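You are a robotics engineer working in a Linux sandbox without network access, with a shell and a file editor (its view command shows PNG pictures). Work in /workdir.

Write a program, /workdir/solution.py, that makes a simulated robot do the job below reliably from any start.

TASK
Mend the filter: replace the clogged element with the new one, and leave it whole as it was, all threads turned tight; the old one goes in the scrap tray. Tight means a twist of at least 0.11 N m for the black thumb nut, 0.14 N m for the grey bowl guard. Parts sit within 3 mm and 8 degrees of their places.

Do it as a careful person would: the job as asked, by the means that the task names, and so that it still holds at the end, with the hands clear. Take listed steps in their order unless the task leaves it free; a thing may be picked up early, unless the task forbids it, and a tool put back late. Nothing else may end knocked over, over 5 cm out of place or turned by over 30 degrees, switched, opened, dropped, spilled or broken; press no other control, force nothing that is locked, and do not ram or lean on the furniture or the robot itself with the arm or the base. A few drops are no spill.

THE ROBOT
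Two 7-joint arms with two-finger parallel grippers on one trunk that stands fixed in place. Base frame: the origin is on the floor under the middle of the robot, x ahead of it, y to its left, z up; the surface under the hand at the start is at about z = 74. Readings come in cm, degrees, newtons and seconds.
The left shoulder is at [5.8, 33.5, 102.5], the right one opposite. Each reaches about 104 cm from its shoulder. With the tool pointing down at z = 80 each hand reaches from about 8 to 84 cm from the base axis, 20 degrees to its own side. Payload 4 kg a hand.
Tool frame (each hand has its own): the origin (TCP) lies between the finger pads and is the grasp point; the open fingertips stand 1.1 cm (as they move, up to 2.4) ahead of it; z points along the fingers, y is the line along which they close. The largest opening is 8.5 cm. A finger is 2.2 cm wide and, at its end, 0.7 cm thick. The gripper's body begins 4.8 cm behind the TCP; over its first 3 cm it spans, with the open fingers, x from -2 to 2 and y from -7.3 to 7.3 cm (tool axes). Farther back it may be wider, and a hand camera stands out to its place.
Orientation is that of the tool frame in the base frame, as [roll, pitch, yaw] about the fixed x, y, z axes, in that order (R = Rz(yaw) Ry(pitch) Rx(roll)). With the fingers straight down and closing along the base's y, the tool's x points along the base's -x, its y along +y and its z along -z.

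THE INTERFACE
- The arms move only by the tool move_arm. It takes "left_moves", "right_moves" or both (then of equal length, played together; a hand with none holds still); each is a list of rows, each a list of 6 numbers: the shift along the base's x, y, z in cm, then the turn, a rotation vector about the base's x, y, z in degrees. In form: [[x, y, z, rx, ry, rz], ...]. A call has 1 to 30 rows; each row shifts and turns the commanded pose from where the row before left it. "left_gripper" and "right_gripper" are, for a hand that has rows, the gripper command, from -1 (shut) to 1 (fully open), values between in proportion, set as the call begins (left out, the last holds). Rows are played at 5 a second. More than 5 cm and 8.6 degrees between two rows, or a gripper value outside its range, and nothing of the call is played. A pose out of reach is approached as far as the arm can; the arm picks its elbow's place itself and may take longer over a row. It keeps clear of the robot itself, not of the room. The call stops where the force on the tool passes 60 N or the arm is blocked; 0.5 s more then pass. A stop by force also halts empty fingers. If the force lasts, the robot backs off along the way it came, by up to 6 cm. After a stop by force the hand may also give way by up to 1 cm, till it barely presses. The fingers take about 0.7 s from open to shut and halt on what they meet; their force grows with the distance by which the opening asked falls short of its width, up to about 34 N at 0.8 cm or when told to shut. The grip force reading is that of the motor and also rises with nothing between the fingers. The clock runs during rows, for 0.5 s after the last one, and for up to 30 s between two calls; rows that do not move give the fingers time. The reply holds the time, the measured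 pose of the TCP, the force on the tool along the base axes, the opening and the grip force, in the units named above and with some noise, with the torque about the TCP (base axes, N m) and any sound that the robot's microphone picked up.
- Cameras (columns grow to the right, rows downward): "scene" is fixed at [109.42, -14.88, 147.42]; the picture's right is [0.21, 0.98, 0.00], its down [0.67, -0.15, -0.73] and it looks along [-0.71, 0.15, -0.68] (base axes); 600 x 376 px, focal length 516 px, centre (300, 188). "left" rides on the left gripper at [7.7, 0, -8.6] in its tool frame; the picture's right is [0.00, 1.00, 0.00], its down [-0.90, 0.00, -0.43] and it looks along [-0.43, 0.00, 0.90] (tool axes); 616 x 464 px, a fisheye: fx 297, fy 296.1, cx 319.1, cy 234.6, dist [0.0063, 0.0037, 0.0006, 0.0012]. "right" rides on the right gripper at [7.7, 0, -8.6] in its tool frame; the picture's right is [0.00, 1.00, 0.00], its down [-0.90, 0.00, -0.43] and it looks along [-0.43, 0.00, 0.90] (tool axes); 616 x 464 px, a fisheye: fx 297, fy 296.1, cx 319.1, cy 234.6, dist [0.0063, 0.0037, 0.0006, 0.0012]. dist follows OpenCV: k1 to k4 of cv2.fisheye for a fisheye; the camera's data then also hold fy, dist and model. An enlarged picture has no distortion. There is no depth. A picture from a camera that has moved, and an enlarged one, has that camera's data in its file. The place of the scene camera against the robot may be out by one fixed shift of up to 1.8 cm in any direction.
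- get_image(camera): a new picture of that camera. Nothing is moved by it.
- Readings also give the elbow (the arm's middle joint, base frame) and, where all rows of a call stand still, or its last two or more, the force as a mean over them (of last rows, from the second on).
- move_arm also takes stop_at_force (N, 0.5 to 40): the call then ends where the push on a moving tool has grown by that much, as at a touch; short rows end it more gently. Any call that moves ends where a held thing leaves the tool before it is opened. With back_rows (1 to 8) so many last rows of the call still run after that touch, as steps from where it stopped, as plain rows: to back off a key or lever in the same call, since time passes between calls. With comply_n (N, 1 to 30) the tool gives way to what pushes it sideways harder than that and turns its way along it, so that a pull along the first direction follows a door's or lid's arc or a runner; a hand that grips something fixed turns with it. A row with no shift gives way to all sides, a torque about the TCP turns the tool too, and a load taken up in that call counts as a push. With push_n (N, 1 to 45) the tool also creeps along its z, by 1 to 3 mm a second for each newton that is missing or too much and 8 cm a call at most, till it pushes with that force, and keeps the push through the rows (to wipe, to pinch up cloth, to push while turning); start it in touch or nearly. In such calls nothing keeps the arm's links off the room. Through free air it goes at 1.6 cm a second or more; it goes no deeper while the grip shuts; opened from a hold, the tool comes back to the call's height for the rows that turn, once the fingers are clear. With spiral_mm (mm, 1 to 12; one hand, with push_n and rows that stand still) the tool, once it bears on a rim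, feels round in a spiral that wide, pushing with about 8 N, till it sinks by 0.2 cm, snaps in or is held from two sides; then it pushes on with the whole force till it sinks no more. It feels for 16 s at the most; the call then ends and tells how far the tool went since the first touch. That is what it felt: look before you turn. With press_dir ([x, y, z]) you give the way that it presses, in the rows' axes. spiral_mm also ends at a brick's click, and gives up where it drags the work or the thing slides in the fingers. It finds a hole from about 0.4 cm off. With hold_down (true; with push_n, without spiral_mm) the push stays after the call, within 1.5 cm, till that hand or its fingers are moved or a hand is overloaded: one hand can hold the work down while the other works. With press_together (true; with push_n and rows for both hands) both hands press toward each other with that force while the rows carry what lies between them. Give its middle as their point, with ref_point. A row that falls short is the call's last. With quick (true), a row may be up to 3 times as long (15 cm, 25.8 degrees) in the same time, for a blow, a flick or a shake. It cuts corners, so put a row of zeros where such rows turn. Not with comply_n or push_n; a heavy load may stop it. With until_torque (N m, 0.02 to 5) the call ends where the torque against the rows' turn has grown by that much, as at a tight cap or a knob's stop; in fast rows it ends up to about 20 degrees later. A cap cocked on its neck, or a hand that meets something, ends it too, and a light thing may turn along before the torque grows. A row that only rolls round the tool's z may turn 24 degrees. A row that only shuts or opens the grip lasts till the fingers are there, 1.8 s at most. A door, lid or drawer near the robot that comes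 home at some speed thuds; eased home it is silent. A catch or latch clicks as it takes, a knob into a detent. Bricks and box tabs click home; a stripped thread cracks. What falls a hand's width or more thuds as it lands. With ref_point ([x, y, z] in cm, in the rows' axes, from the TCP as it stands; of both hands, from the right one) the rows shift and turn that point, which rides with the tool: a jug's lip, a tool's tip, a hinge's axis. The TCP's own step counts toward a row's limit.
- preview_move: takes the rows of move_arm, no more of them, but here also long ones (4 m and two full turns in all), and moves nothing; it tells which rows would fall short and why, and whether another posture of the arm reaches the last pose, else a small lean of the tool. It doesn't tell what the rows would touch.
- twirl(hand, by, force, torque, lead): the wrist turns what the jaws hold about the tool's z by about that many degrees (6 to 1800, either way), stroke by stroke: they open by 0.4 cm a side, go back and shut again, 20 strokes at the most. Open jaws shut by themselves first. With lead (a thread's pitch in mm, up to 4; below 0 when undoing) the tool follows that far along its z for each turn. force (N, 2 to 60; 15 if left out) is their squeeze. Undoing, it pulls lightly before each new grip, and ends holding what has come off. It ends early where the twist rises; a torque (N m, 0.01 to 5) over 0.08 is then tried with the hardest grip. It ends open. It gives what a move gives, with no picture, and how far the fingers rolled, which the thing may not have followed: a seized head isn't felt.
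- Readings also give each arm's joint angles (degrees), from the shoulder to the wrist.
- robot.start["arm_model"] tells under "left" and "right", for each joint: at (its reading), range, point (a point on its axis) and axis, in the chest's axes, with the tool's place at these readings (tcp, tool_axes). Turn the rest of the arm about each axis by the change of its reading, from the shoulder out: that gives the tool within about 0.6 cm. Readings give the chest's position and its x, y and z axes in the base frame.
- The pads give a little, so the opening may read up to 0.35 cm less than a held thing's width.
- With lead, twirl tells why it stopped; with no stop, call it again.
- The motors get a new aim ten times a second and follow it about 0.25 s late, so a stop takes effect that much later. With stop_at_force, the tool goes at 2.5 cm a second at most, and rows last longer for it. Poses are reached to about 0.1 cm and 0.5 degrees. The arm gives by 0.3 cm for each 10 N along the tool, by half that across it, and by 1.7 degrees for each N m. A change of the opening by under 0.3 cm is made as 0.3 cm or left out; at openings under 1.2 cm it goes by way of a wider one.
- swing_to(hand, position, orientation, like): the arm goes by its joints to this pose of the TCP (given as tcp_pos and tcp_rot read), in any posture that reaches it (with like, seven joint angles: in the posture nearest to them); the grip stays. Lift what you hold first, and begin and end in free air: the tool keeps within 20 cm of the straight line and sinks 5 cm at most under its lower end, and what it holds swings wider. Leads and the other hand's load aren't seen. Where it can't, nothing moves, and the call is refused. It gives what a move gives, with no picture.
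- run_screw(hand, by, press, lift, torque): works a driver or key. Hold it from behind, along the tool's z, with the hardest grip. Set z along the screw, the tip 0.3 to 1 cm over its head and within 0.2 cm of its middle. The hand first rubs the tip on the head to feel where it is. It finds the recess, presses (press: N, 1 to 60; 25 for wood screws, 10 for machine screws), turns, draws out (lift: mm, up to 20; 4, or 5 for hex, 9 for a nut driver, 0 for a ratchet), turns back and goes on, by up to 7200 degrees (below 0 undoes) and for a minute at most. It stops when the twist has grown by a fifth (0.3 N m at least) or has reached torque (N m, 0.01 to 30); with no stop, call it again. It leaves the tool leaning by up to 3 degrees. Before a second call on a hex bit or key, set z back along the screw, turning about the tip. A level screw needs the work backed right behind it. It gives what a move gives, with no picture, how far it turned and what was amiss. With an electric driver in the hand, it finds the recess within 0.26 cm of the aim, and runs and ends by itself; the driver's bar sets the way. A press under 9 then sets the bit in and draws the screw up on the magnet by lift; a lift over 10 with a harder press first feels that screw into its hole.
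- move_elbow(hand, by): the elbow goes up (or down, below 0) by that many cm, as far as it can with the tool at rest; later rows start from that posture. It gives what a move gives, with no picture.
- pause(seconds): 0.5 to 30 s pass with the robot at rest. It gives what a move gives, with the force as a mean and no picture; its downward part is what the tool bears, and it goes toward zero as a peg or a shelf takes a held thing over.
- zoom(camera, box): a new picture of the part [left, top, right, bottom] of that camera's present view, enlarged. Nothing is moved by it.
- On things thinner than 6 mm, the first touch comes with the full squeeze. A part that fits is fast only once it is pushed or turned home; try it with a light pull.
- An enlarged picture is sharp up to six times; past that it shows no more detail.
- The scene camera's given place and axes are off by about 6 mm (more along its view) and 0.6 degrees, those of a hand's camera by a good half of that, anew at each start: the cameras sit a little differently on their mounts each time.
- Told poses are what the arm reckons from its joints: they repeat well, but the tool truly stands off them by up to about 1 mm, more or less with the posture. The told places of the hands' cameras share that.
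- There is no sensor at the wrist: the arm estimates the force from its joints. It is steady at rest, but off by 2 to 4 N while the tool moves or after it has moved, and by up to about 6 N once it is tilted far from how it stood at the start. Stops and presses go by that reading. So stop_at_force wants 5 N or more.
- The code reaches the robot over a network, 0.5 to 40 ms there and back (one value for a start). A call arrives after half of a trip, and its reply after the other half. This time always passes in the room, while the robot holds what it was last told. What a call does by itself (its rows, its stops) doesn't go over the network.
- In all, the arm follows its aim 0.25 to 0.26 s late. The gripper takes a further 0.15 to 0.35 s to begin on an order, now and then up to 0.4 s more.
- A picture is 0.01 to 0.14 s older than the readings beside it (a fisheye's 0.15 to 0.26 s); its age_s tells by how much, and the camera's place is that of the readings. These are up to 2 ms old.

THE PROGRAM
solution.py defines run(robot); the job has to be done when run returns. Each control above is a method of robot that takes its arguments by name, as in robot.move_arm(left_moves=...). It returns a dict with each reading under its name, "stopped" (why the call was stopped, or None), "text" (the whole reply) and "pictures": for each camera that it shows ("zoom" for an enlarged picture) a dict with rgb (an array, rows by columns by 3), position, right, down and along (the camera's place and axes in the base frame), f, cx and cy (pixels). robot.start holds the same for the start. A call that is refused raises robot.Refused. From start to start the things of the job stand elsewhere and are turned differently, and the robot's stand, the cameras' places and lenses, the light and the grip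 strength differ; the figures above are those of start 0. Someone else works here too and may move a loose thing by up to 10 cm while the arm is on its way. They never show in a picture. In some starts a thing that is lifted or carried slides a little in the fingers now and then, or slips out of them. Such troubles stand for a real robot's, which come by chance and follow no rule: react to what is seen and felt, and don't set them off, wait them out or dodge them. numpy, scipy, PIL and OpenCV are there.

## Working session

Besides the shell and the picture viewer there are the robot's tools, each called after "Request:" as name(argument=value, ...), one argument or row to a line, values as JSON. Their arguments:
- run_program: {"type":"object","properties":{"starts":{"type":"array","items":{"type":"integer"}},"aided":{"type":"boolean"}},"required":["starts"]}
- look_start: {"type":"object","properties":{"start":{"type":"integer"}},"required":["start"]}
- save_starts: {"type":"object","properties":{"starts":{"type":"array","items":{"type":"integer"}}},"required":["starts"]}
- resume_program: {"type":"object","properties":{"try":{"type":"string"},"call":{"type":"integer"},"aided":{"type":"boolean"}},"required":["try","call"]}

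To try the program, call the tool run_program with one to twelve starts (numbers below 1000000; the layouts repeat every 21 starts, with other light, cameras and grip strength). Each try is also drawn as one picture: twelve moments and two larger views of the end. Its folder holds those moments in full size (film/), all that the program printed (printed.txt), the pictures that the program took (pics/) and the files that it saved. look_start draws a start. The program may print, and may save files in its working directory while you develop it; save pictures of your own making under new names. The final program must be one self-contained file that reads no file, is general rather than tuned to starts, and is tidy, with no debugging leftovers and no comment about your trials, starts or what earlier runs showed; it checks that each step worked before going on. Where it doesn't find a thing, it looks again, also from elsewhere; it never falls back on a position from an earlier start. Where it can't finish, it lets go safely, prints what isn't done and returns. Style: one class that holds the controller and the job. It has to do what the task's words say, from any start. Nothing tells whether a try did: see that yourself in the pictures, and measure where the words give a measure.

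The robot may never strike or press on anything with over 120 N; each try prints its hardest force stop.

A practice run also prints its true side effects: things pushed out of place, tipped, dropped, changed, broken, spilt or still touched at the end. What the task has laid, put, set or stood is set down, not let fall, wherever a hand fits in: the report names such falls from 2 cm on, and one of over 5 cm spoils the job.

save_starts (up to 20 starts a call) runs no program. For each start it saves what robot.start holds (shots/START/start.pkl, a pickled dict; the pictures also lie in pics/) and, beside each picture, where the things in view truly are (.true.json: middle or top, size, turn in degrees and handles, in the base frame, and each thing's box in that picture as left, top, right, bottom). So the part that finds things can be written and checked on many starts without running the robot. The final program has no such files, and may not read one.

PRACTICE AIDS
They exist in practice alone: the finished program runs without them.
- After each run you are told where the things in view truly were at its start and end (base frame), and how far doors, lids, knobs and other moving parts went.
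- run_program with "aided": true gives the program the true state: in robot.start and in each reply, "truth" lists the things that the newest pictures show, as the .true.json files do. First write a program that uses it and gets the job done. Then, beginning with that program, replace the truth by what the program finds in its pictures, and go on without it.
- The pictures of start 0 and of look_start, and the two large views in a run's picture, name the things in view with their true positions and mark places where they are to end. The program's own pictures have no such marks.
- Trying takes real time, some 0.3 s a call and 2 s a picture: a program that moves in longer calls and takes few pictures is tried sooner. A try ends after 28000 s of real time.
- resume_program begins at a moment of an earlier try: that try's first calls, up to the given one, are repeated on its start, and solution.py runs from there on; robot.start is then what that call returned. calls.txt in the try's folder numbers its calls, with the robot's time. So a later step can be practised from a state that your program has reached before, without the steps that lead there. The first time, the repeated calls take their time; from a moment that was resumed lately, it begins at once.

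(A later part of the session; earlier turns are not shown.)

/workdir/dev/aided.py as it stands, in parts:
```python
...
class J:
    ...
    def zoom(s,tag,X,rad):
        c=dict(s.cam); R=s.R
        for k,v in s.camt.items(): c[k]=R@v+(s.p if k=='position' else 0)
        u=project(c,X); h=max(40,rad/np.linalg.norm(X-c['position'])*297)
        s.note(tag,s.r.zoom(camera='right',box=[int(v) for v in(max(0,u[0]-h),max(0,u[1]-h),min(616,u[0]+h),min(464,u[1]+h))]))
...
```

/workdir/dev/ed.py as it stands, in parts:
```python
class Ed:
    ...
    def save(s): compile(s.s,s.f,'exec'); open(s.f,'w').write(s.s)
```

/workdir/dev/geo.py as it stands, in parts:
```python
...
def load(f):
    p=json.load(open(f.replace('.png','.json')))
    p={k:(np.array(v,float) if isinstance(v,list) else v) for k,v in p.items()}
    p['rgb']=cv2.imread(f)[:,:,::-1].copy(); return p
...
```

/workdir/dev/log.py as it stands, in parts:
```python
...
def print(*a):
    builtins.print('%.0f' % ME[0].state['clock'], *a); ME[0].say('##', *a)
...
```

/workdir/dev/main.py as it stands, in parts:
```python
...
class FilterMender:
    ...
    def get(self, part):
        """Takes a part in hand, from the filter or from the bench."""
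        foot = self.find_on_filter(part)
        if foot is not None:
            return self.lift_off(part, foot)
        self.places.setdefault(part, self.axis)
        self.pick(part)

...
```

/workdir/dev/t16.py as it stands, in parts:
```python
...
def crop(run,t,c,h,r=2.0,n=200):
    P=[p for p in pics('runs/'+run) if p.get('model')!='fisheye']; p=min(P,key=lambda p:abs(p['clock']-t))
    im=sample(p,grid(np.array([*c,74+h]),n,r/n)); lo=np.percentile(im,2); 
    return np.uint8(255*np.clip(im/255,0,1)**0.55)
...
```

Request:
run_program(
  starts=[124,125,126,127,128,129,130,131,132,133,134,135],
)

```text
start 124: the program ran to its end; ended at 625 s after 376 calls; force stops 0; side effects: none; picture: runs/039_start124/film.png
truly, at the start (base frame, cm): new element middle [49.0, 4.6, 75.6], turned -49.0 degrees; clear filter cover middle [57.0, -4.0, 83.0], turned 0.0 degrees; black thumb nut middle [57.0, -4.0, 84.5], turned 0.0 degrees; grey bowl guard middle [57.0, -4.0, 82.7], turned 0.0 degrees; clogged element middle [57.0, -4.0, 81.4], turned 0.0 degrees; scrap tray top [36.0, -1.0, 74.4], turned 0.0 degrees; leaflet middle [52.6, 20.4, 87.3], turned 3.0 degrees; scrap tray middle [36.0, -1.0, 75.4], turned 0.0 degrees; black transformer middle [54.7, 50.1, 85.6], turned 90.0 degrees
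truly, at the end (base frame, cm): new element middle [57.0, -4.0, 81.4], turned -49.0 degrees; clear filter cover middle [57.0, -3.9, 83.0], turned -3.0 degrees; black thumb nut middle [57.0, -4.0, 84.5], turned 16.0 degrees; grey bowl guard middle [57.0, -4.0, 82.7], turned 18.0 degrees; clogged element middle [36.0, -0.9, 76.0], turned 0.0 degrees; scrap tray top [36.0, -1.0, 74.4], turned 0.0 degrees; scrap tray middle [36.0, -1.0, 75.4], turned 0.0 degrees; leaflet middle [52.6, 20.4, 87.3], turned 3.0 degrees
Done: the new element is in, the threads are tight, the old element is in the tray.

start 125: the program ran to its end; ended at 614 s after 383 calls; force stops 0; side effects: none; picture: runs/039_start125/film.png
truly, at the start (base frame, cm): new element middle [70.9, -20.3, 75.6], turned -177.0 degrees; blue baffle middle [62.2, -4.3, 83.4], turned -45.0 degrees; clear filter cover middle [62.2, -4.3, 83.0], turned -45.0 degrees; grey bowl guard middle [62.2, -4.3, 82.7], turned -45.0 degrees; clogged element middle [62.2, -4.3, 81.4], turned -45.0 degrees; scrap tray top [49.5, 12.7, 74.4], turned -45.0 degrees; scrap tray middle [49.5, 12.7, 75.4], turned -45.0 degrees; leaflet middle [73.8, 14.9, 87.3], turned -50.0 degrees
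truly, at the end (base frame, cm): new element middle [62.2, -4.2, 81.4], turned -177.0 degrees; blue baffle middle [62.2, -4.3, 83.4], turned -89.0 degrees; clear filter cover middle [62.3, -4.2, 83.0], turned -46.0 degrees; black thumb nut middle [62.2, -4.3, 84.5], turned -35.0 degrees; grey bowl guard middle [62.2, -4.3, 82.7], turned -26.0 degrees; clogged element middle [49.3, 12.9, 76.0], turned -67.0 degrees; scrap tray top [49.5, 12.7, 74.4], turned -45.0 degrees; scrap tray middle [49.5, 12.7, 75.4], turned -45.0 degrees; leaflet middle [73.8, 14.9, 87.3], turned -50.0 degrees
Done: the new element is in, the threads are tight, the old element is in the tray.

start 126: the program ran to its end; ended at 603 s after 376 calls; force stops 0; side effects: none; picture: runs/039_start126/film.png
truly, at the start (base frame, cm): new element middle [56.9, -4.9, 75.6], turned 168.0 degrees; clear filter cover middle [57.0, 6.0, 83.0], turned 0.0 degrees; grey bowl guard middle [57.0, 6.0, 82.7], turned 0.0 degrees; clogged element middle [57.0, 6.0, 81.4], turned 0.0 degrees; scrap tray top [36.0, 9.0, 74.4], turned 0.0 degrees; leaflet middle [57.7, 28.2, 87.3], turned 3.0 degrees; scrap tray middle [36.0, 9.0, 75.4], turned 0.0 degrees
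truly, at the end (base frame, cm): new element middle [57.0, 6.0, 81.4], turned 167.0 degrees; clear filter cover middle [57.0, 6.0, 83.0], turned -2.0 degrees; black thumb nut middle [57.0, 6.0, 84.5], turned 18.0 degrees; grey bowl guard middle [57.0, 6.0, 82.7], turned 13.0 degrees; clogged element middle [36.0, 8.9, 76.0], turned -46.0 degrees; scrap tray top [36.0, 9.0, 74.4], turned 0.0 degrees; scrap tray middle [36.0, 9.0, 75.4], turned 0.0 degrees; leaflet middle [57.7, 28.2, 87.3], turned 3.0 degrees
Done: the new element is in, the threads are tight, the old element is in the tray.

start 127: the program ran to its end; ended at 673 s after 380 calls; force stops 0; side effects: none; picture: runs/039_start127/film.png
truly, at the start (base frame, cm): new element middle [76.7, -11.7, 75.6], turned 25.0 degrees; clear filter cover middle [62.2, -4.3, 83.0], turned -45.0 degrees; grey bowl guard middle [62.2, -4.3, 82.7], turned -45.0 degrees; clogged element middle [62.2, -4.3, 81.4], turned -45.0 degrees; scrap tray top [49.5, 12.7, 74.4], turned -45.0 degrees; scrap tray middle [49.5, 12.7, 75.4], turned -45.0 degrees
truly, at the end (base frame, cm): new element middle [62.2, -4.3, 81.4], turned 14.0 degrees; clear filter cover middle [62.2, -4.2, 83.0], turned -46.0 degrees; black thumb nut middle [62.2, -4.3, 84.5], turned -44.0 degrees; grey bowl guard middle [62.2, -4.3, 82.7], turned -26.0 degrees; clogged element middle [49.2, 12.7, 76.0], turned -105.0 degrees; scrap tray top [49.5, 12.7, 74.4], turned -45.0 degrees; scrap tray middle [49.5, 12.7, 75.4], turned -45.0 degrees; leaflet middle [75.0, 14.5, 87.3], turned -42.0 degrees
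Trying to fit the thumb nut: the fingers met something.
Done: the new element is in, the threads are tight, the old element is in the tray.

start 128: the program ran to its end; ended at 618 s after 377 calls; force stops 0; side effects: none; picture: runs/039_start128/film.png
truly, at the start (base frame, cm): new element middle [56.9, 3.4, 75.6], turned 85.0 degrees; blue baffle middle [57.0, -4.0, 83.4], turned 0.0 degrees; clear filter cover middle [57.0, -4.0, 83.0], turned 0.0 degrees; grey bowl guard middle [57.0, -4.0, 82.7], turned 0.0 degrees; clogged element middle [57.0, -4.0, 81.4], turned 0.0 degrees; scrap tray top [36.0, -1.0, 74.4], turned 0.0 degrees; leaflet middle [50.5, 19.6, 87.3], turned 3.0 degrees; scrap tray middle [36.0, -1.0, 75.4], turned 0.0 degrees
truly, at the end (base frame, cm): new element middle [57.0, -3.9, 81.4], turned 84.0 degrees; blue baffle middle [57.1, -4.0, 83.4], turned -9.0 degrees; clear filter cover middle [57.0, -4.1, 83.0], turned -3.0 degrees; black thumb nut middle [57.0, -4.0, 84.5], turned 23.0 degrees; grey bowl guard middle [57.0, -4.0, 82.7], turned 18.0 degrees; clogged element middle [36.0, -0.9, 76.0], turned -14.0 degrees; scrap tray top [36.0, -1.0, 74.4], turned 0.0 degrees; scrap tray middle [36.0, -1.0, 75.4], turned 0.0 degrees; leaflet middle [50.5, 19.6, 87.3], turned 3.0 degrees
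Done: the new element is in, the threads are tight, the old element is in the tray.

start 129: the program ran to its end; ended at 612 s after 372 calls; force stops 0; side effects: none; picture: runs/039_start129/film.png
truly, at the start (base frame, cm): new element middle [57.4, -10.5, 75.6], turned -70.0 degrees; clear filter cover middle [62.2, 2.8, 83.0], turned -45.0 degrees; grey bowl guard middle [62.2, 2.8, 82.7], turned -45.0 degrees; clogged element middle [62.2, 2.8, 81.4], turned -45.0 degrees; scrap tray top [49.5, 19.8, 74.4], turned -45.0 degrees; scrap tray middle [49.5, 19.8, 75.4], turned -45.0 degrees
truly, at the end (base frame, cm): new element middle [62.2, 2.9, 81.4], turned -70.0 degrees; blue baffle middle [62.2, 2.8, 83.4], turned -44.0 degrees; clear filter cover middle [62.2, 2.8, 83.0], turned -50.0 degrees; black thumb nut middle [62.2, 2.8, 84.5], turned -30.0 degrees; grey bowl guard middle [62.2, 2.8, 82.7], turned -27.0 degrees; clogged element middle [49.5, 19.8, 76.0], turned -10.0 degrees; scrap tray top [49.5, 19.8, 74.4], turned -45.0 degrees; scrap tray middle [49.5, 19.8, 75.4], turned -45.0 degrees; leaflet middle [79.8, 17.6, 87.3], turned -39.0 degrees
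Done: the new element is in, the threads are tight, the old element is in the tray.

start 130: the program ran to its end; ended at 609 s after 370 calls; force stops 0; side effects: none; picture: runs/039_start130/film.png
truly, at the start (base frame, cm): new element middle [64.2, -13.4, 75.6], turned -10.0 degrees; clear filter cover middle [58.7, -0.7, 83.0], turned -45.0 degrees; grey bowl guard middle [58.7, -0.7, 82.7], turned -45.0 degrees; clogged element middle [58.7, -0.7, 81.4], turned -45.0 degrees; scrap tray top [46.0, 16.3, 74.4], turned -45.0 degrees; scrap tray middle [46.0, 16.3, 75.4], turned -45.0 degrees; leaflet middle [72.9, 16.1, 87.3], turned -47.0 degrees
truly, at the end (base frame, cm): new element middle [58.7, -0.7, 81.4], turned -11.0 degrees; blue baffle middle [58.7, -0.8, 83.4], turned -43.0 degrees; clear filter cover middle [58.7, -0.7, 83.0], turned -44.0 degrees; black thumb nut middle [58.7, -0.7, 84.5], turned -33.0 degrees; grey bowl guard middle [58.7, -0.7, 82.7], turned -27.0 degrees; clogged element middle [46.0, 16.2, 76.0], turned -9.0 degrees; scrap tray top [46.0, 16.3, 74.4], turned -45.0 degrees; scrap tray middle [46.0, 16.3, 75.4], turned -45.0 degrees; leaflet middle [72.9, 16.1, 87.3], turned -47.0 degrees
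Done: the new element is in, the threads are tight, the old element is in the tray.

start 131: the program ran to its end; ended at 645 s after 380 calls; force stops 0; side effects: none; picture: runs/039_start131/film.png
truly, at the start (base frame, cm): new element middle [65.5, -23.0, 75.6], turned -77.0 degrees; clear filter cover middle [65.8, -7.8, 83.0], turned -45.0 degrees; grey bowl guard middle [65.8, -7.8, 82.7], turned -45.0 degrees; clogged element middle [65.8, -7.8, 81.4], turned -45.0 degrees; scrap tray top [53.0, 9.2, 74.4], turned -45.0 degrees; scrap tray middle [53.0, 9.2, 75.4], turned -45.0 degrees
truly, at the end (base frame, cm): new element middle [65.8, -7.7, 81.4], turned -77.0 degrees; clear filter cover middle [65.8, -7.8, 83.0], turned -43.0 degrees; black thumb nut middle [65.8, -7.8, 84.5], turned -34.0 degrees; grey bowl guard middle [65.8, -7.8, 82.7], turned -26.0 degrees; clogged element middle [52.9, 9.2, 76.0], turned -121.0 degrees; scrap tray top [53.0, 9.2, 74.4], turned -45.0 degrees; scrap tray middle [53.0, 9.2, 75.4], turned -45.0 degrees; leaflet middle [82.1, 9.6, 87.3], turned -42.0 degrees
Done: the new element is in, the threads are tight, the old element is in the tray.

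start 132: the program ran to its end; ended at 657 s after 381 calls; force stops 0; side effects: none; picture: runs/039_start132/film.png
truly, at the start (base frame, cm): new element middle [75.6, -6.5, 75.6], turned 138.0 degrees; blue baffle middle [62.2, -4.3, 83.4], turned -45.0 degrees; clear filter cover middle [62.2, -4.3, 83.0], turned -45.0 degrees; grey bowl guard middle [62.2, -4.3, 82.7], turned -45.0 degrees; clogged element middle [62.2, -4.3, 81.4], turned -45.0 degrees; scrap tray top [60.0, -17.3, 74.4], turned 63.0 degrees; scrap tray middle [60.0, -17.3, 75.4], turned 63.0 degrees
truly, at the end (base frame, cm): new element middle [62.2, -4.2, 81.4], turned 137.0 degrees; blue baffle middle [62.2, -4.3, 83.4], turned -43.0 degrees; clear filter cover middle [62.2, -4.3, 83.0], turned -41.0 degrees; black thumb nut middle [62.2, -4.3, 84.5], turned -33.0 degrees; grey bowl guard middle [62.2, -4.3, 82.7], turned -28.0 degrees; clogged element middle [60.0, -17.5, 76.0], turned -44.0 degrees; scrap tray top [60.0, -17.3, 74.4], turned 63.0 degrees; scrap tray middle [60.0, -17.3, 75.4], turned 63.0 degrees; leaflet middle [79.8, 8.9, 87.3], turned -45.0 degrees
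Done: the new element is in, the threads are tight, the old element is in the tray.

start 133: the program ran to its end; ended at 640 s after 385 calls; force stops 0; side effects: none; picture: runs/039_start133/film.png
truly, at the start (base frame, cm): new element middle [84.7, -9.5, 75.6], turned 119.0 degrees; clear filter cover middle [65.8, -0.7, 83.0], turned -45.0 degrees; grey bowl guard middle [65.8, -0.7, 82.7], turned -45.0 degrees; clogged element middle [65.8, -0.7, 81.4], turned -45.0 degrees; scrap tray top [53.0, 16.3, 74.4], turned -45.0 degrees; scrap tray middle [53.0, 16.3, 75.4], turned -45.0 degrees
truly, at the end (base frame, cm): new element middle [65.8, -0.7, 81.4], turned 120.0 degrees; blue baffle middle [65.7, -0.7, 83.4], turned -42.0 degrees; clear filter cover middle [65.7, -0.7, 83.0], turned -44.0 degrees; black thumb nut middle [65.8, -0.7, 84.5], turned -70.0 degrees; grey bowl guard middle [65.8, -0.7, 82.7], turned -141.0 degrees; clogged element middle [53.1, 16.3, 76.0], turned -90.0 degrees; scrap tray top [53.0, 16.3, 74.4], turned -45.0 degrees; scrap tray middle [53.0, 16.3, 75.4], turned -45.0 degrees; leaflet middle [82.2, 13.5, 87.3], turned -46.0 degrees
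Done: the new element is in, the threads are tight, the old element is in the tray.

start 134: the program ran to its end; ended at 614 s after 369 calls; force stops 0; side effects: none; picture: runs/039_start134/film.png
truly, at the start (base frame, cm): new element middle [76.0, -9.7, 75.6], turned -39.0 degrees; clear filter cover middle [65.8, -7.8, 83.0], turned -45.0 degrees; grey bowl guard middle [65.8, -7.8, 82.7], turned -45.0 degrees; clogged element middle [65.8, -7.8, 81.4], turned -45.0 degrees; scrap tray top [53.0, 9.2, 74.4], turned -45.0 degrees; scrap tray middle [53.0, 9.2, 75.4], turned -45.0 degrees; leaflet middle [80.6, 12.4, 87.3], turned -44.0 degrees
truly, at the end (base frame, cm): new element middle [65.8, -7.7, 81.4], turned -39.0 degrees; blue baffle middle [65.7, -7.8, 83.4], turned -116.0 degrees; clear filter cover middle [65.7, -7.8, 83.0], turned -49.0 degrees; black thumb nut middle [65.8, -7.8, 84.5], turned -46.0 degrees; grey bowl guard middle [65.8, -7.8, 82.7], turned -32.0 degrees; clogged element middle [52.9, 9.4, 76.0], turned -38.0 degrees; scrap tray top [53.0, 9.2, 74.4], turned -45.0 degrees; scrap tray middle [53.0, 9.2, 75.4], turned -45.0 degrees; leaflet middle [80.6, 12.4, 87.3], turned -44.0 degrees
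Done: the new element is in, the threads are tight, the old element is in the tray.

start 135: the program ran to its end; ended at 623 s after 379 calls; force stops 0; side effects: none; picture: runs/039_start135/film.png
truly, at the start (base frame, cm): new element middle [65.4, -7.2, 75.6], turned -145.0 degrees; clear filter cover middle [62.0, 1.0, 83.0], turned 0.0 degrees; grey bowl guard middle [62.0, 1.0, 82.7], turned 0.0 degrees; clogged element middle [62.0, 1.0, 81.4], turned 0.0 degrees; scrap tray top [41.0, 4.0, 74.4], turned 0.0 degrees; leaflet middle [59.1, 21.2, 87.3], turned 0.0 degrees; scrap tray middle [41.0, 4.0, 75.4], turned 0.0 degrees
truly, at the end (base frame, cm): new element middle [62.0, 1.0, 81.4], turned -145.0 degrees; clear filter cover middle [61.9, 1.0, 83.0], turned 5.0 degrees; black thumb nut middle [62.0, 1.0, 84.5], turned 17.0 degrees; grey bowl guard middle [62.0, 1.0, 82.7], turned 7.0 degrees; clogged element middle [41.0, 4.1, 76.0], turned -16.0 degrees; scrap tray top [41.0, 4.0, 74.4], turned 0.0 degrees; scrap tray middle [41.0, 4.0, 75.4], turned 0.0 degrees; leaflet middle [59.1, 21.2, 87.3], turned 0.0 degrees
Done: the new element is in, the threads are tight, the old element is in the tray.
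```

```bash
cd /workdir && python3 - <<'EOF'
from PIL import Image
ims=[Image.open(f'runs/039_start{s}/film.png').crop((0,600,1280,1000)).resize((640,200)) for s in range(124,136)]
m=Image.new('RGB',(1280,1200))
for i,im in enumerate(ims): m.paste(im,((i%2)*640,(i//2)*200))
m.save('pics/ends_039.png')
EOF
awk '$2>380 && $2<470' runs/039_start127/calls.txt | tr '\n' ';'; echo; ls runs/039_start127/pics | grep png | tr '\n' ' '; ls runs/039_start127/film
```

```text
238 382.8 s move_arm;239 384.5 s move_arm;240 388.5 s move_arm;241 389.2 s move_arm;242 389.9 s move_arm;243 391.2 s move_arm;244 395.2 s move_arm;245 396.1 s move_arm;246 400.1 s move_arm;247 400.8 s move_arm;248 401.5 s move_arm;249 402.2 s move_arm;250 403.4 s move_arm;251 407.4 s move_arm;252 408.5 s move_arm;253 412.5 s move_arm;254 413.2 s move_arm;255 413.9 s move_arm;256 414.6 s move_arm;257 415.9 s move_arm;258 419.9 s move_arm;259 421.1 s move_arm;260 425.2 s move_arm;261 425.9 s move_arm;262 426.6 s move_arm;263 427.3 s move_arm;264 428.6 s move_arm;265 432.6 s move_arm;266 433.7 s move_arm;267 437.9 s move_arm;268 438.6 s move_arm;269 439.3 s move_arm;270 440.0 s move_arm;271 441.1 s move_arm;272 445.1 s move_arm;273 446.2 s move_arm;274 450.2 s move_arm;275 450.9 s move_arm;276 451.6 s move_arm;277 452.3 s move_arm;278 453.6 s move_arm;279 457.6 s move_arm;280 458.8 s move_arm;281 462.7 s move_arm;282 463.4 s move_arm;283 464.1 s move_arm;284 464.9 s move_arm;285 466.4 s move_arm;286 467.1 s move_arm;287 467.8 s move_arm;288 468.5 s move_arm;
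000_left.png 000_right.png 000_scene.png 004_right.png 006_right.png 010_right.png 011_zoom.png 013_right.png 014_zoom.png 017_right.png 018_zoom.png 020_right.png 021_zoom.png 031_zoom.png 063_zoom.png 067_zoom.png 080_zoom.png 084_zoom.png 155_zoom.png 159_zoom.png 169_zoom.png 171_right.png 174_zoom.png 186_zoom.png 188_right.png 193_zoom.png 196_zoom.png 211_zoom.png 215_zoom.png 219_zoom.png 233_zoom.png 237_zoom.png 240_zoom.png 249_zoom.png 252_zoom.png 268_zoom.png 344_zoom.png 348_zoom.png 351_zoom.png 367_zoom.png 371_zoom.png 375_zoom.png 390_zoom.png 425_zoom.png 00_0s.png
01_23s.png
02_50s.png
03_87s.png
04_116s.png
05_149s.png
06_190s.png
07_238s.png
08_296s.png
09_433s.png
10_548s.png
11_673s.png
```

View /workdir/pics/ends_039.png

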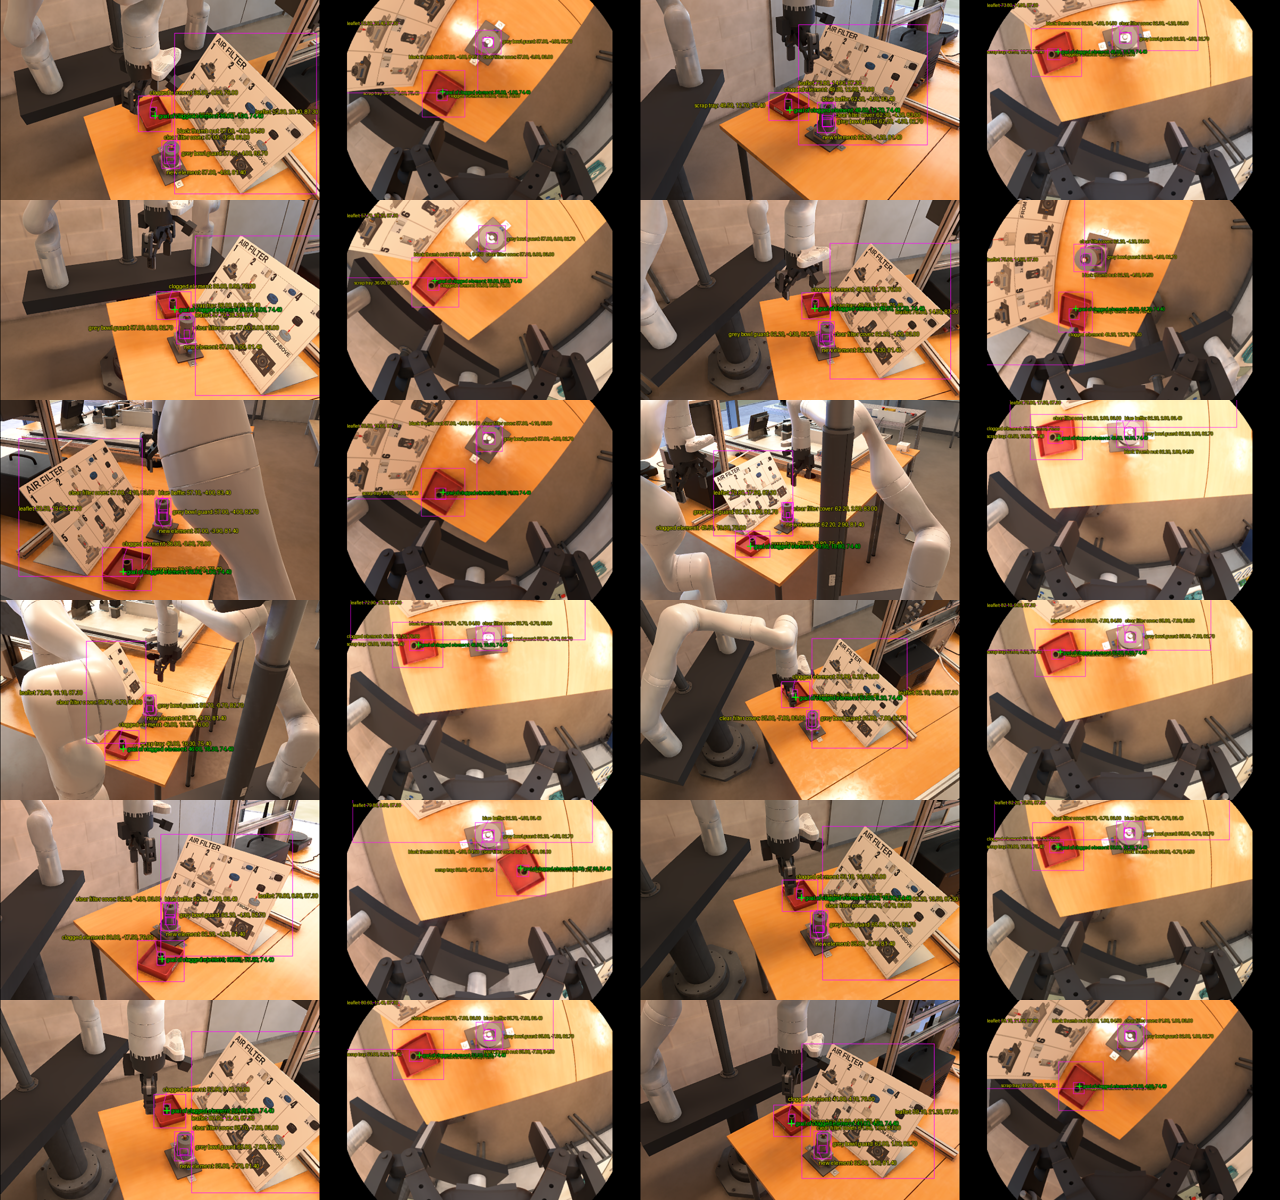

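```bash
cd /workdir && python3 - <<'EOF'
from PIL import Image, ImageDraw
import json
ns=[159,233,237,240,249,252,268,344]
m=Image.new('RGB',(1280,640))
for i,n in enumerate(ns):
    im=Image.open(f'runs/039_start127/pics/{n:03d}_zoom.png').resize((320,320)); ImageDraw.Draw(im).text((4,4),str(n),fill=(0,255,0))
    m.paste(im,((i%4)*320,(i//4)*320))
    j=json.load(open(f'runs/039_start127/pics/{n:03d}_zoom.json')); print(n,j.get('position'),j.get('along'))
m.save('pics/m127.png')
EOF
awk '$2>325 && $2<392' runs/039_start127/calls.txt | tr '\n' ';'
```

```text
159 [56.21, 0.54, 97.15] [0.3363, -0.2664, -0.9033]
233 [65.74, 2.55, 96.44] [-0.2092, -0.3884, -0.8974]
237 [58.43, 5.81, 99.06] [-0.1759, -0.4027, -0.8983]
240 [59.97, 13.83, 87.8] [-0.0691, -0.4318, -0.8993]
249 [58.61, 5.81, 99.77] [-0.0652, -0.4277, -0.9016]
252 [66.53, 5.16, 88.49] [-0.4293, 0.0593, -0.9012]
268 [69.83, -5.45, 98.41] [-0.4267, 0.0647, -0.902]
344 [63.47, -11.89, 98.37] [-0.0672, 0.4282, -0.9012]
194 328.0 s move_arm;195 329.6 s move_arm;196 330.7 s move_arm;197 332.0 s move_arm;198 332.0 s zoom;199 333.1 s move_arm;200 333.2 s preview_move;201 335.3 s move_arm;202 335.3 s zoom;203 335.6 s preview_move;204 338.3 s move_arm;205 338.3 s zoom;206 339.0 s move_arm;207 341.2 s move_arm;208 342.5 s move_arm;209 345.0 s move_arm;210 346.1 s move_arm;211 346.2 s preview_move;212 348.3 s move_arm;213 348.3 s zoom;214 348.6 s preview_move;215 353.1 s move_arm;216 353.1 s zoom;217 353.9 s move_arm;218 355.7 s move_arm;219 356.4 s move_arm;220 357.1 s move_arm;221 357.8 s move_arm;222 359.1 s move_arm;223 362.4 s move_arm;224 363.1 s move_arm;225 363.8 s move_arm;226 364.5 s move_arm;227 366.3 s move_arm;228 367.4 s move_arm;229 368.6 s move_arm;230 369.9 s move_arm;231 369.9 s zoom;232 373.2 s move_arm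;233 374.8 s move_arm;234 375.5 s move_arm;235 376.3 s move_arm;236 377.0 s move_arm;237 378.8 s move_arm;238 382.8 s move_arm;239 384.5 s move_arm;240 388.5 s move_arm;241 389.2 s move_arm;242 389.9 s move_arm;243 391.2 s move_arm;
```

View /workdir/pics/m127.png

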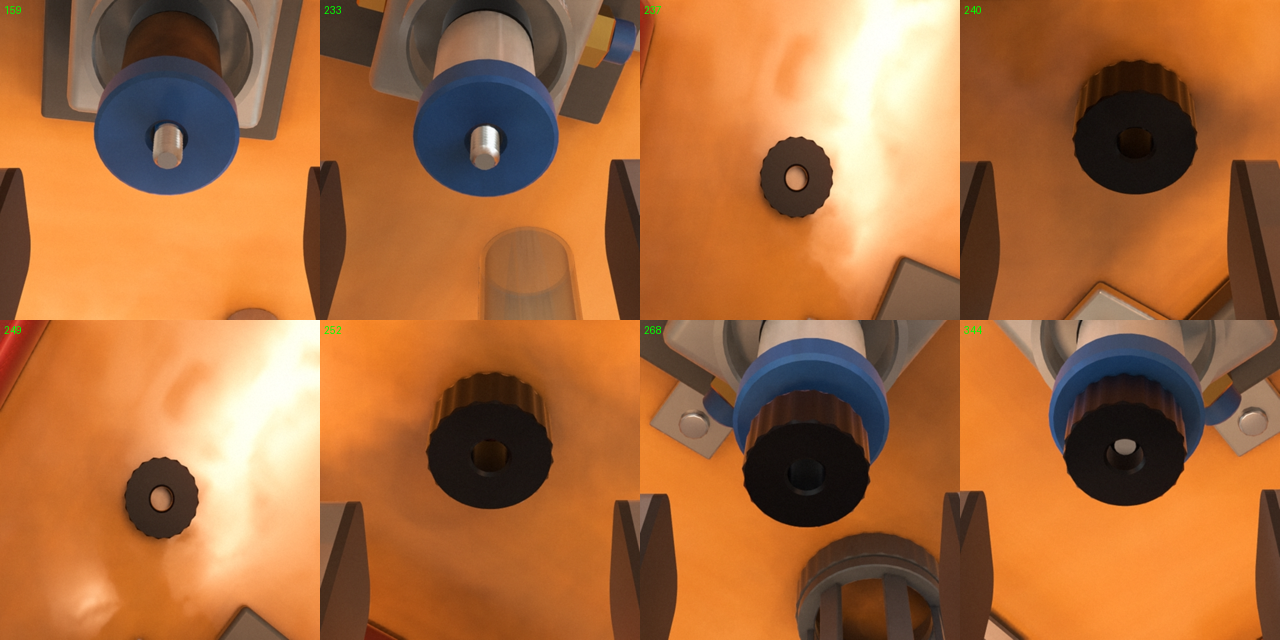

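```bash
cd /workdir && cat > dev/x11.py <<'EOF'


def run(robot):
    print(robot.start['text'])
    r = robot.pause(seconds=1); print(r['right_force'], r['right_tcp_pos'], r['right_wrist_torque'])
    robot.get_image(camera='right'); robot.get_image(camera='scene')
    robot.zoom(camera='scene', box=[200, 120, 420, 300])
EOF
cat dev/main.py dev/x11.py > solution.py
```

```text
(no output)
```

Request:
resume_program(
  try="039_start127",
  call=207,
)

```text
start 127: the program ran to its end; ended at 343 s after 4 calls; force stops 0; side effects: none; picture: runs/040_start127/film.png
truly, at the start (base frame, cm): new element middle [76.7, -11.7, 75.6], turned 25.0 degrees; clear filter cover middle [62.2, -4.3, 83.0], turned -45.0 degrees; grey bowl guard middle [62.2, -4.3, 82.7], turned -45.0 degrees; clogged element middle [62.2, -4.3, 81.4], turned -45.0 degrees; scrap tray top [49.5, 12.7, 74.4], turned -45.0 degrees; scrap tray middle [49.5, 12.7, 75.4], turned -45.0 degrees
truly, at the end (base frame, cm): new element middle [62.2, -4.3, 81.4], turned 14.0 degrees; blue baffle middle [62.2, -4.3, 83.4], turned -49.0 degrees; clear filter cover middle [57.4, -16.3, 78.4], turned -45.0 degrees; black thumb nut middle [59.1, 6.2, 74.6], turned -14.0 degrees; grey bowl guard middle [49.2, -4.3, 77.9], turned -25.0 degrees; clogged element middle [49.2, 12.7, 76.0], turned -105.0 degrees; scrap tray top [49.5, 12.7, 74.4], turned -45.0 degrees; scrap tray middle [49.5, 12.7, 75.4], turned -45.0 degrees; leaflet middle [75.0, 14.5, 87.3], turned -42.0 degrees
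clock: 341.2
left_tcp_pos: [23.97, 33.03, 116.04]
left_tcp_rot: [-180.0, 0.0, -120.1]
left_force: [0.0, -3.2, 0.1]
left_wrist_torque: [0.47, -0.02, 0.02]
left_grip_width: 8.51
left_finger_force: 0.1
left_joint angles: [-24.5, -18.8, -13.7, 99.6, -4.4, 98.7, 130.9]
left_elbow: [-6.7, 27.8, 142.29]
right_tcp_pos: [59.06, 6.19, 76.46]
right_tcp_rot: [-179.9, 0.4, 81.2]
right_force: [0.6, -0.5, 1.5]
right_wrist_torque: [-0.14, 0.01, 0.24]
right_grip_width: 3.83
right_finger_force: 0.0
right_joint angles: [24.0, 68.8, -36.6, 50.7, 36.6, 69.9, 27.7]
right_elbow: [41.99, -17.68, 118.02]
right joints allow a turn about the tool's z of: [230.0, -150.0]
chest position: [-0.01, 0.0, 102.49]
chest axes: [[1.0, 0.0, 0.0], [0.0, 1.0, 0.0], [0.0, 0.0, 1.0]]
stopped in row 5 (right hand): the force on the tool changed by as much as was asked; the commanded pose now lies on the row's line, as far along as the tool got
[0.8, -0.5, 1.1] [59.05, 6.2, 76.46] [-0.14, 0.0, 0.24]
```

```bash
cd /workdir && cp dev/final_039.py solution.py && md5sum solution.py; ls runs/040_start127/pics
```

```text
791366531e128d1bc389724c7ffe77cd  solution.py
245_right.json
245_right.png
246_scene.json
246_scene.png
247_zoom.json
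247_zoom.png
```

Request:
run_program(
  starts=[136,137,138,139,140,141,142,143,144,145,146,147],
)

```text
start 136: the program ran to its end; ended at 591 s after 370 calls; force stops 0; side effects: none; picture: runs/041_start136/film.png
truly, at the start (base frame, cm): new element middle [61.5, 2.4, 75.6], turned 45.0 degrees; clear filter cover middle [57.0, -4.0, 83.0], turned 0.0 degrees; grey bowl guard middle [57.0, -4.0, 82.7], turned 0.0 degrees; clogged element middle [57.0, -4.0, 81.4], turned 0.0 degrees; scrap tray top [36.0, -1.0, 74.4], turned 0.0 degrees; leaflet middle [54.4, 20.0, 87.3], turned -2.0 degrees; scrap tray middle [36.0, -1.0, 75.4], turned 0.0 degrees; black transformer middle [54.7, 50.1, 85.6], turned 90.0 degrees
truly, at the end (base frame, cm): new element middle [57.0, -4.1, 81.4], turned 46.0 degrees; blue baffle middle [57.0, -4.0, 83.4], turned 5.0 degrees; clear filter cover middle [57.1, -4.0, 83.0], turned -3.0 degrees; black thumb nut middle [57.0, -4.0, 84.5], turned 20.0 degrees; grey bowl guard middle [57.0, -4.0, 82.7], turned 18.0 degrees; clogged element middle [36.1, -1.0, 76.0], turned -42.0 degrees; scrap tray top [36.0, -1.0, 74.4], turned 0.0 degrees; scrap tray middle [36.0, -1.0, 75.4], turned 0.0 degrees; leaflet middle [54.4, 20.0, 87.3], turned -2.0 degrees
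Done: the new element is in, the threads are tight, the old element is in the tray.

start 137: the program ran to its end; ended at 646 s after 404 calls; force stops 0; side effects: none; picture: runs/041_start137/film.png
truly, at the start (base frame, cm): new element middle [68.5, -13.3, 75.6], turned -72.0 degrees; clear filter cover middle [62.2, -4.3, 83.0], turned -45.0 degrees; grey bowl guard middle [62.2, -4.3, 82.7], turned -45.0 degrees; clogged element middle [62.2, -4.3, 81.4], turned -45.0 degrees; scrap tray top [49.5, 12.7, 74.4], turned -45.0 degrees; scrap tray middle [49.5, 12.7, 75.4], turned -45.0 degrees; leaflet middle [74.3, 15.5, 87.3], turned -49.0 degrees
truly, at the end (base frame, cm): new element middle [62.2, -4.3, 81.4], turned -72.0 degrees; blue baffle middle [62.2, -4.2, 83.4], turned -56.0 degrees; clear filter cover middle [62.2, -4.3, 83.0], turned -45.0 degrees; black thumb nut middle [62.2, -4.3, 84.5], turned -32.0 degrees; grey bowl guard middle [62.2, -4.3, 82.7], turned -144.0 degrees; clogged element middle [49.3, 12.5, 76.0], turned -27.0 degrees; scrap tray top [49.5, 12.8, 74.4], turned -45.0 degrees; scrap tray middle [49.5, 12.8, 75.4], turned -45.0 degrees; leaflet middle [74.3, 15.5, 87.3], turned -49.0 degrees
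Trying to scrap the clogged element: it slipped out of the fingers.
Done: the new element is in, the threads are tight, the old element is in the tray.

start 138: the program ran to its end; ended at 633 s after 362 calls; force stops 0; side effects: none; picture: runs/041_start138/film.png
truly, at the start (base frame, cm): new element middle [51.1, -3.8, 75.6], turned -9.0 degrees; clear filter cover middle [62.2, 2.8, 83.0], turned -45.0 degrees; grey bowl guard middle [62.2, 2.8, 82.7], turned -45.0 degrees; clogged element middle [62.2, 2.8, 81.4], turned -45.0 degrees; scrap tray top [49.5, 19.8, 74.4], turned -45.0 degrees; scrap tray middle [49.5, 19.8, 75.4], turned -45.0 degrees
truly, at the end (base frame, cm): new element middle [62.3, 2.8, 81.4], turned -9.0 degrees; blue baffle middle [62.2, 2.8, 83.4], turned -47.0 degrees; clear filter cover middle [62.3, 2.8, 83.0], turned -57.0 degrees; black thumb nut middle [62.2, 2.8, 84.5], turned -31.0 degrees; grey bowl guard middle [62.2, 2.8, 82.7], turned -29.0 degrees; clogged element middle [49.4, 19.8, 76.0], turned -6.0 degrees; scrap tray top [49.5, 19.8, 74.4], turned -45.0 degrees; scrap tray middle [49.5, 19.8, 75.4], turned -45.0 degrees; leaflet middle [73.9, 21.2, 87.3], turned -40.0 degrees
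Done: the new element is in, the threads are tight, the old element is in the tray.

start 139: the program ran to its end; ended at 633 s after 378 calls; force stops 0; side effects: none; picture: runs/041_start139/film.png
truly, at the start (base frame, cm): new element middle [76.4, -21.2, 75.6], turned 169.0 degrees; clear filter cover middle [65.8, -7.8, 83.0], turned -45.0 degrees; grey bowl guard middle [65.8, -7.8, 82.7], turned -45.0 degrees; clogged element middle [65.8, -7.8, 81.4], turned -45.0 degrees; scrap tray top [53.0, 9.2, 74.4], turned -45.0 degrees; scrap tray middle [53.0, 9.2, 75.4], turned -45.0 degrees
truly, at the end (base frame, cm): new element middle [65.8, -7.8, 81.4], turned 169.0 degrees; blue baffle middle [65.7, -7.8, 83.4], turned -86.0 degrees; clear filter cover middle [65.7, -7.8, 83.0], turned -42.0 degrees; black thumb nut middle [65.8, -7.8, 84.5], turned -46.0 degrees; grey bowl guard middle [65.8, -7.8, 82.7], turned -32.0 degrees; clogged element middle [53.3, 9.2, 76.0], turned -54.0 degrees; scrap tray top [53.0, 9.2, 74.4], turned -45.0 degrees; leaflet middle [81.4, 4.2, 87.3], turned -46.0 degrees; scrap tray middle [53.0, 9.2, 75.4], turned -45.0 degrees
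Done: the new element is in, the threads are tight, the old element is in the tray.

start 140: the program ran to its end; ended at 637 s after 380 calls; force stops 0; side effects: none; picture: runs/041_start140/film.png
truly, at the start (base frame, cm): new element middle [78.0, -13.7, 75.6], turned -35.0 degrees; clear filter cover middle [65.8, -0.7, 83.0], turned -45.0 degrees; grey bowl guard middle [65.8, -0.7, 82.7], turned -45.0 degrees; clogged element middle [65.8, -0.7, 81.4], turned -45.0 degrees; scrap tray top [53.0, 16.3, 74.4], turned -45.0 degrees; scrap tray middle [53.0, 16.3, 75.4], turned -45.0 degrees
truly, at the end (base frame, cm): new element middle [65.7, -0.8, 81.4], turned -30.0 degrees; blue baffle middle [65.7, -0.8, 83.4], turned -41.0 degrees; clear filter cover middle [65.7, -0.7, 83.0], turned -44.0 degrees; black thumb nut middle [65.8, -0.7, 84.5], turned -56.0 degrees; grey bowl guard middle [65.8, -0.7, 82.7], turned -31.0 degrees; clogged element middle [53.0, 16.2, 76.0], turned -91.0 degrees; scrap tray top [53.0, 16.3, 74.4], turned -45.0 degrees; scrap tray middle [53.0, 16.3, 75.4], turned -45.0 degrees; leaflet middle [83.6, 14.2, 87.3], turned -50.0 degrees
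Trying to fit the new element: it slipped out of the fingers.
Done: the new element is in, the threads are tight, the old element is in the tray.

start 141: the program ran to its end; ended at 642 s after 379 calls; force stops 0; side effects: none; picture: runs/041_start141/film.png
truly, at the start (base frame, cm): new element middle [72.4, -5.7, 75.6], turned -169.0 degrees; blue baffle middle [62.2, 2.8, 83.4], turned -45.0 degrees; clear filter cover middle [62.2, 2.8, 83.0], turned -45.0 degrees; grey bowl guard middle [62.2, 2.8, 82.7], turned -45.0 degrees; clogged element middle [62.2, 2.8, 81.4], turned -45.0 degrees; scrap tray top [49.5, 19.8, 74.4], turned -45.0 degrees; scrap tray middle [49.5, 19.8, 75.4], turned -45.0 degrees
truly, at the end (base frame, cm): new element middle [62.3, 2.8, 81.4], turned -168.0 degrees; blue baffle middle [62.3, 2.8, 83.4], turned -34.0 degrees; clear filter cover middle [62.2, 2.8, 83.0], turned -45.0 degrees; black thumb nut middle [62.2, 2.8, 84.5], turned -38.0 degrees; grey bowl guard middle [62.2, 2.8, 82.7], turned -26.0 degrees; clogged element middle [49.5, 19.7, 76.0], turned -9.0 degrees; scrap tray top [49.5, 19.8, 74.4], turned -45.0 degrees; scrap tray middle [49.5, 19.8, 75.4], turned -45.0 degrees; leaflet middle [80.4, 17.1, 87.3], turned -44.0 degrees
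Done: the new element is in, the threads are tight, the old element is in the tray.

start 142: the program ran to its end; ended at 616 s after 389 calls; force stops 0; side effects: none; picture: runs/041_start142/film.png
truly, at the start (base frame, cm): new element middle [67.6, -24.4, 75.6], turned 178.0 degrees; clear filter cover middle [65.8, -7.8, 83.0], turned -45.0 degrees; grey bowl guard middle [65.8, -7.8, 82.7], turned -45.0 degrees; clogged element middle [65.8, -7.8, 81.4], turned -45.0 degrees; scrap tray top [53.0, 9.2, 74.4], turned -45.0 degrees; scrap tray middle [53.0, 9.2, 75.4], turned -45.0 degrees; leaflet middle [78.3, 12.4, 87.3], turned -40.0 degrees
truly, at the end (base frame, cm): new element middle [65.8, -7.8, 81.4], turned 178.0 degrees; blue baffle middle [65.7, -7.8, 83.4], turned -79.0 degrees; clear filter cover middle [65.8, -7.8, 83.0], turned -42.0 degrees; black thumb nut middle [65.8, -7.8, 84.5], turned -53.0 degrees; grey bowl guard middle [65.8, -7.8, 82.7], turned -29.0 degrees; clogged element middle [52.9, 9.2, 76.0], turned -61.0 degrees; scrap tray top [53.0, 9.2, 74.4], turned -45.0 degrees; scrap tray middle [53.0, 9.2, 75.4], turned -45.0 degrees; leaflet middle [78.3, 12.4, 87.3], turned -40.0 degrees
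Trying to fit the bowl guard: it is no longer where it was seen.
Done: the new element is in, the threads are tight, the old element is in the tray.

start 143: the program ran to its end; ended at 628 s after 369 calls; force stops 0; side effects: none; picture: runs/041_start143/film.png
truly, at the start (base frame, cm): new element middle [68.7, -8.4, 75.6], turned 23.0 degrees; clear filter cover middle [65.8, -14.8, 83.0], turned -45.0 degrees; grey bowl guard middle [65.8, -14.8, 82.7], turned -45.0 degrees; clogged element middle [65.8, -14.8, 81.4], turned -45.0 degrees; scrap tray top [62.3, -26.4, 74.4], turned 137.0 degrees; scrap tray middle [62.3, -26.4, 75.4], turned 137.0 degrees
truly, at the end (base frame, cm): new element middle [65.7, -14.9, 81.4], turned 22.0 degrees; clear filter cover middle [65.8, -14.8, 83.0], turned -49.0 degrees; black thumb nut middle [65.8, -14.8, 84.5], turned -17.0 degrees; grey bowl guard middle [65.8, -14.8, 82.7], turned -28.0 degrees; clogged element middle [62.1, -26.2, 76.0], turned -95.0 degrees; scrap tray top [62.3, -26.4, 74.4], turned 137.0 degrees; scrap tray middle [62.3, -26.4, 75.4], turned 137.0 degrees; leaflet middle [82.4, 1.0, 87.3], turned -41.0 degrees
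Done: the new element is in, the threads are tight, the old element is in the tray.

start 144: the program ran to its end; ended at 600 s after 361 calls; force stops 0; side effects: none; picture: runs/041_start144/film.png
truly, at the start (base frame, cm): new element middle [69.9, -14.3, 75.6], turned 30.0 degrees; clear filter cover middle [58.7, -0.7, 83.0], turned -45.0 degrees; grey bowl guard middle [58.7, -0.7, 82.7], turned -45.0 degrees; clogged element middle [58.7, -0.7, 81.4], turned -45.0 degrees; scrap tray top [46.0, 16.3, 74.4], turned -45.0 degrees; scrap tray middle [46.0, 16.3, 75.4], turned -45.0 degrees; leaflet middle [71.0, 16.7, 87.3], turned -46.0 degrees
truly, at the end (base frame, cm): new element middle [58.7, -0.7, 81.4], turned 30.0 degrees; blue baffle middle [58.7, -0.8, 83.4], turned -42.0 degrees; clear filter cover middle [58.6, -0.7, 83.0], turned -46.0 degrees; black thumb nut middle [58.7, -0.7, 84.5], turned -68.0 degrees; grey bowl guard middle [58.7, -0.7, 82.7], turned -28.0 degrees; clogged element middle [45.9, 16.3, 76.0], turned -83.0 degrees; scrap tray top [46.0, 16.3, 74.4], turned -45.0 degrees; leaflet middle [71.0, 16.7, 87.3], turned -46.0 degrees; scrap tray middle [46.0, 16.3, 75.4], turned -45.0 degrees
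Done: the new element is in, the threads are tight, the old element is in the tray.

start 145: the program ran to its end; ended at 589 s after 373 calls; force stops 0; side effects: none; picture: runs/041_start145/film.png
truly, at the start (base frame, cm): new element middle [49.0, 4.6, 75.6], turned -49.0 degrees; blue baffle middle [57.0, -4.0, 83.4], turned 0.0 degrees; clear filter cover middle [57.0, -4.0, 83.0], turned 0.0 degrees; grey bowl guard middle [57.0, -4.0, 82.7], turned 0.0 degrees; clogged element middle [57.0, -4.0, 81.4], turned 0.0 degrees; scrap tray top [36.0, -1.0, 74.4], turned 0.0 degrees; leaflet middle [52.6, 20.3, 87.3], turned 3.0 degrees; scrap tray middle [36.0, -1.0, 75.4], turned 0.0 degrees
truly, at the end (base frame, cm): new element middle [57.0, -4.0, 81.4], turned -49.0 degrees; blue baffle middle [57.0, -4.1, 83.4], turned -34.0 degrees; clear filter cover middle [57.0, -4.0, 83.0], turned 5.0 degrees; black thumb nut middle [57.0, -4.0, 84.5], turned 31.0 degrees; grey bowl guard middle [57.0, -4.0, 82.7], turned 14.0 degrees; clogged element middle [35.8, -0.7, 76.0], turned -2.0 degrees; scrap tray top [36.0, -1.0, 74.4], turned 0.0 degrees; scrap tray middle [36.0, -1.0, 75.4], turned 0.0 degrees; leaflet middle [52.6, 20.3, 87.3], turned 3.0 degrees
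Done: the new element is in, the threads are tight, the old element is in the tray.

start 146: the program ran to its end; ended at 641 s after 376 calls; force stops 0; side effects: none; picture: runs/041_start146/film.png
truly, at the start (base frame, cm): new element middle [70.9, -20.3, 75.6], turned -177.0 degrees; clear filter cover middle [62.2, -4.3, 83.0], turned -45.0 degrees; grey bowl guard middle [62.2, -4.3, 82.7], turned -45.0 degrees; clogged element middle [62.2, -4.3, 81.4], turned -45.0 degrees; scrap tray top [49.5, 12.7, 74.4], turned -45.0 degrees; scrap tray middle [49.5, 12.7, 75.4], turned -45.0 degrees
truly, at the end (base frame, cm): new element middle [62.2, -4.3, 81.4], turned -176.0 degrees; blue baffle middle [62.2, -4.3, 83.4], turned -4.0 degrees; clear filter cover middle [62.2, -4.3, 83.0], turned -39.0 degrees; black thumb nut middle [62.2, -4.3, 84.5], turned -35.0 degrees; grey bowl guard middle [62.2, -4.3, 82.7], turned -31.0 degrees; clogged element middle [49.5, 12.7, 76.0], turned -24.0 degrees; scrap tray top [49.5, 12.7, 74.4], turned -45.0 degrees; scrap tray middle [49.5, 12.7, 75.4], turned -45.0 degrees; leaflet middle [73.8, 14.9, 87.3], turned -50.0 degrees
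Trying to fit the baffle: it is no longer where it was seen.
Done: the new element is in, the threads are tight, the old element is in the tray.

start 147: the program ran to its end; ended at 627 s after 382 calls; force stops 0; side effects: none; picture: runs/041_start147/film.png
truly, at the start (base frame, cm): new element middle [56.9, -4.9, 75.6], turned 168.0 degrees; clear filter cover middle [57.0, 6.0, 83.0], turned 0.0 degrees; grey bowl guard middle [57.0, 6.0, 82.7], turned 0.0 degrees; clogged element middle [57.0, 6.0, 81.4], turned 0.0 degrees; scrap tray top [36.0, 9.0, 74.4], turned 0.0 degrees; leaflet middle [57.7, 28.2, 87.3], turned 3.0 degrees; scrap tray middle [36.0, 9.0, 75.4], turned 0.0 degrees; black transformer middle [54.7, 60.1, 85.6], turned 90.0 degrees
truly, at the end (base frame, cm): new element middle [57.0, 6.0, 81.4], turned 168.0 degrees; blue baffle middle [57.0, 6.0, 83.4], turned 0.0 degrees; clear filter cover middle [57.0, 6.0, 83.0], turned -2.0 degrees; black thumb nut middle [57.0, 6.0, 84.5], turned 26.0 degrees; grey bowl guard middle [57.0, 6.0, 82.7], turned -103.0 degrees; clogged element middle [36.0, 9.0, 76.0], turned -52.0 degrees; scrap tray top [36.0, 9.0, 74.4], turned 0.0 degrees; scrap tray middle [36.0, 9.0, 75.4], turned 0.0 degrees; leaflet middle [57.7, 28.2, 87.3], turned 3.0 degrees
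Done: the new element is in, the threads are tight, the old element is in the tray.
```

```bash
cd /workdir && md5sum solution.py && python3 - <<'EOF'
from PIL import Image
ims=[Image.open(f'runs/041_start{s}/film.png').crop((0,600,1280,1000)).resize((640,200)) for s in range(136,148)]
m=Image.new('RGB',(1280,1200))
for i,im in enumerate(ims): m.paste(im,((i%2)*640,(i//2)*200))
m.save('pics/ends_041.png')
EOF
```

```text
791366531e128d1bc389724c7ffe77cd  solution.py
```

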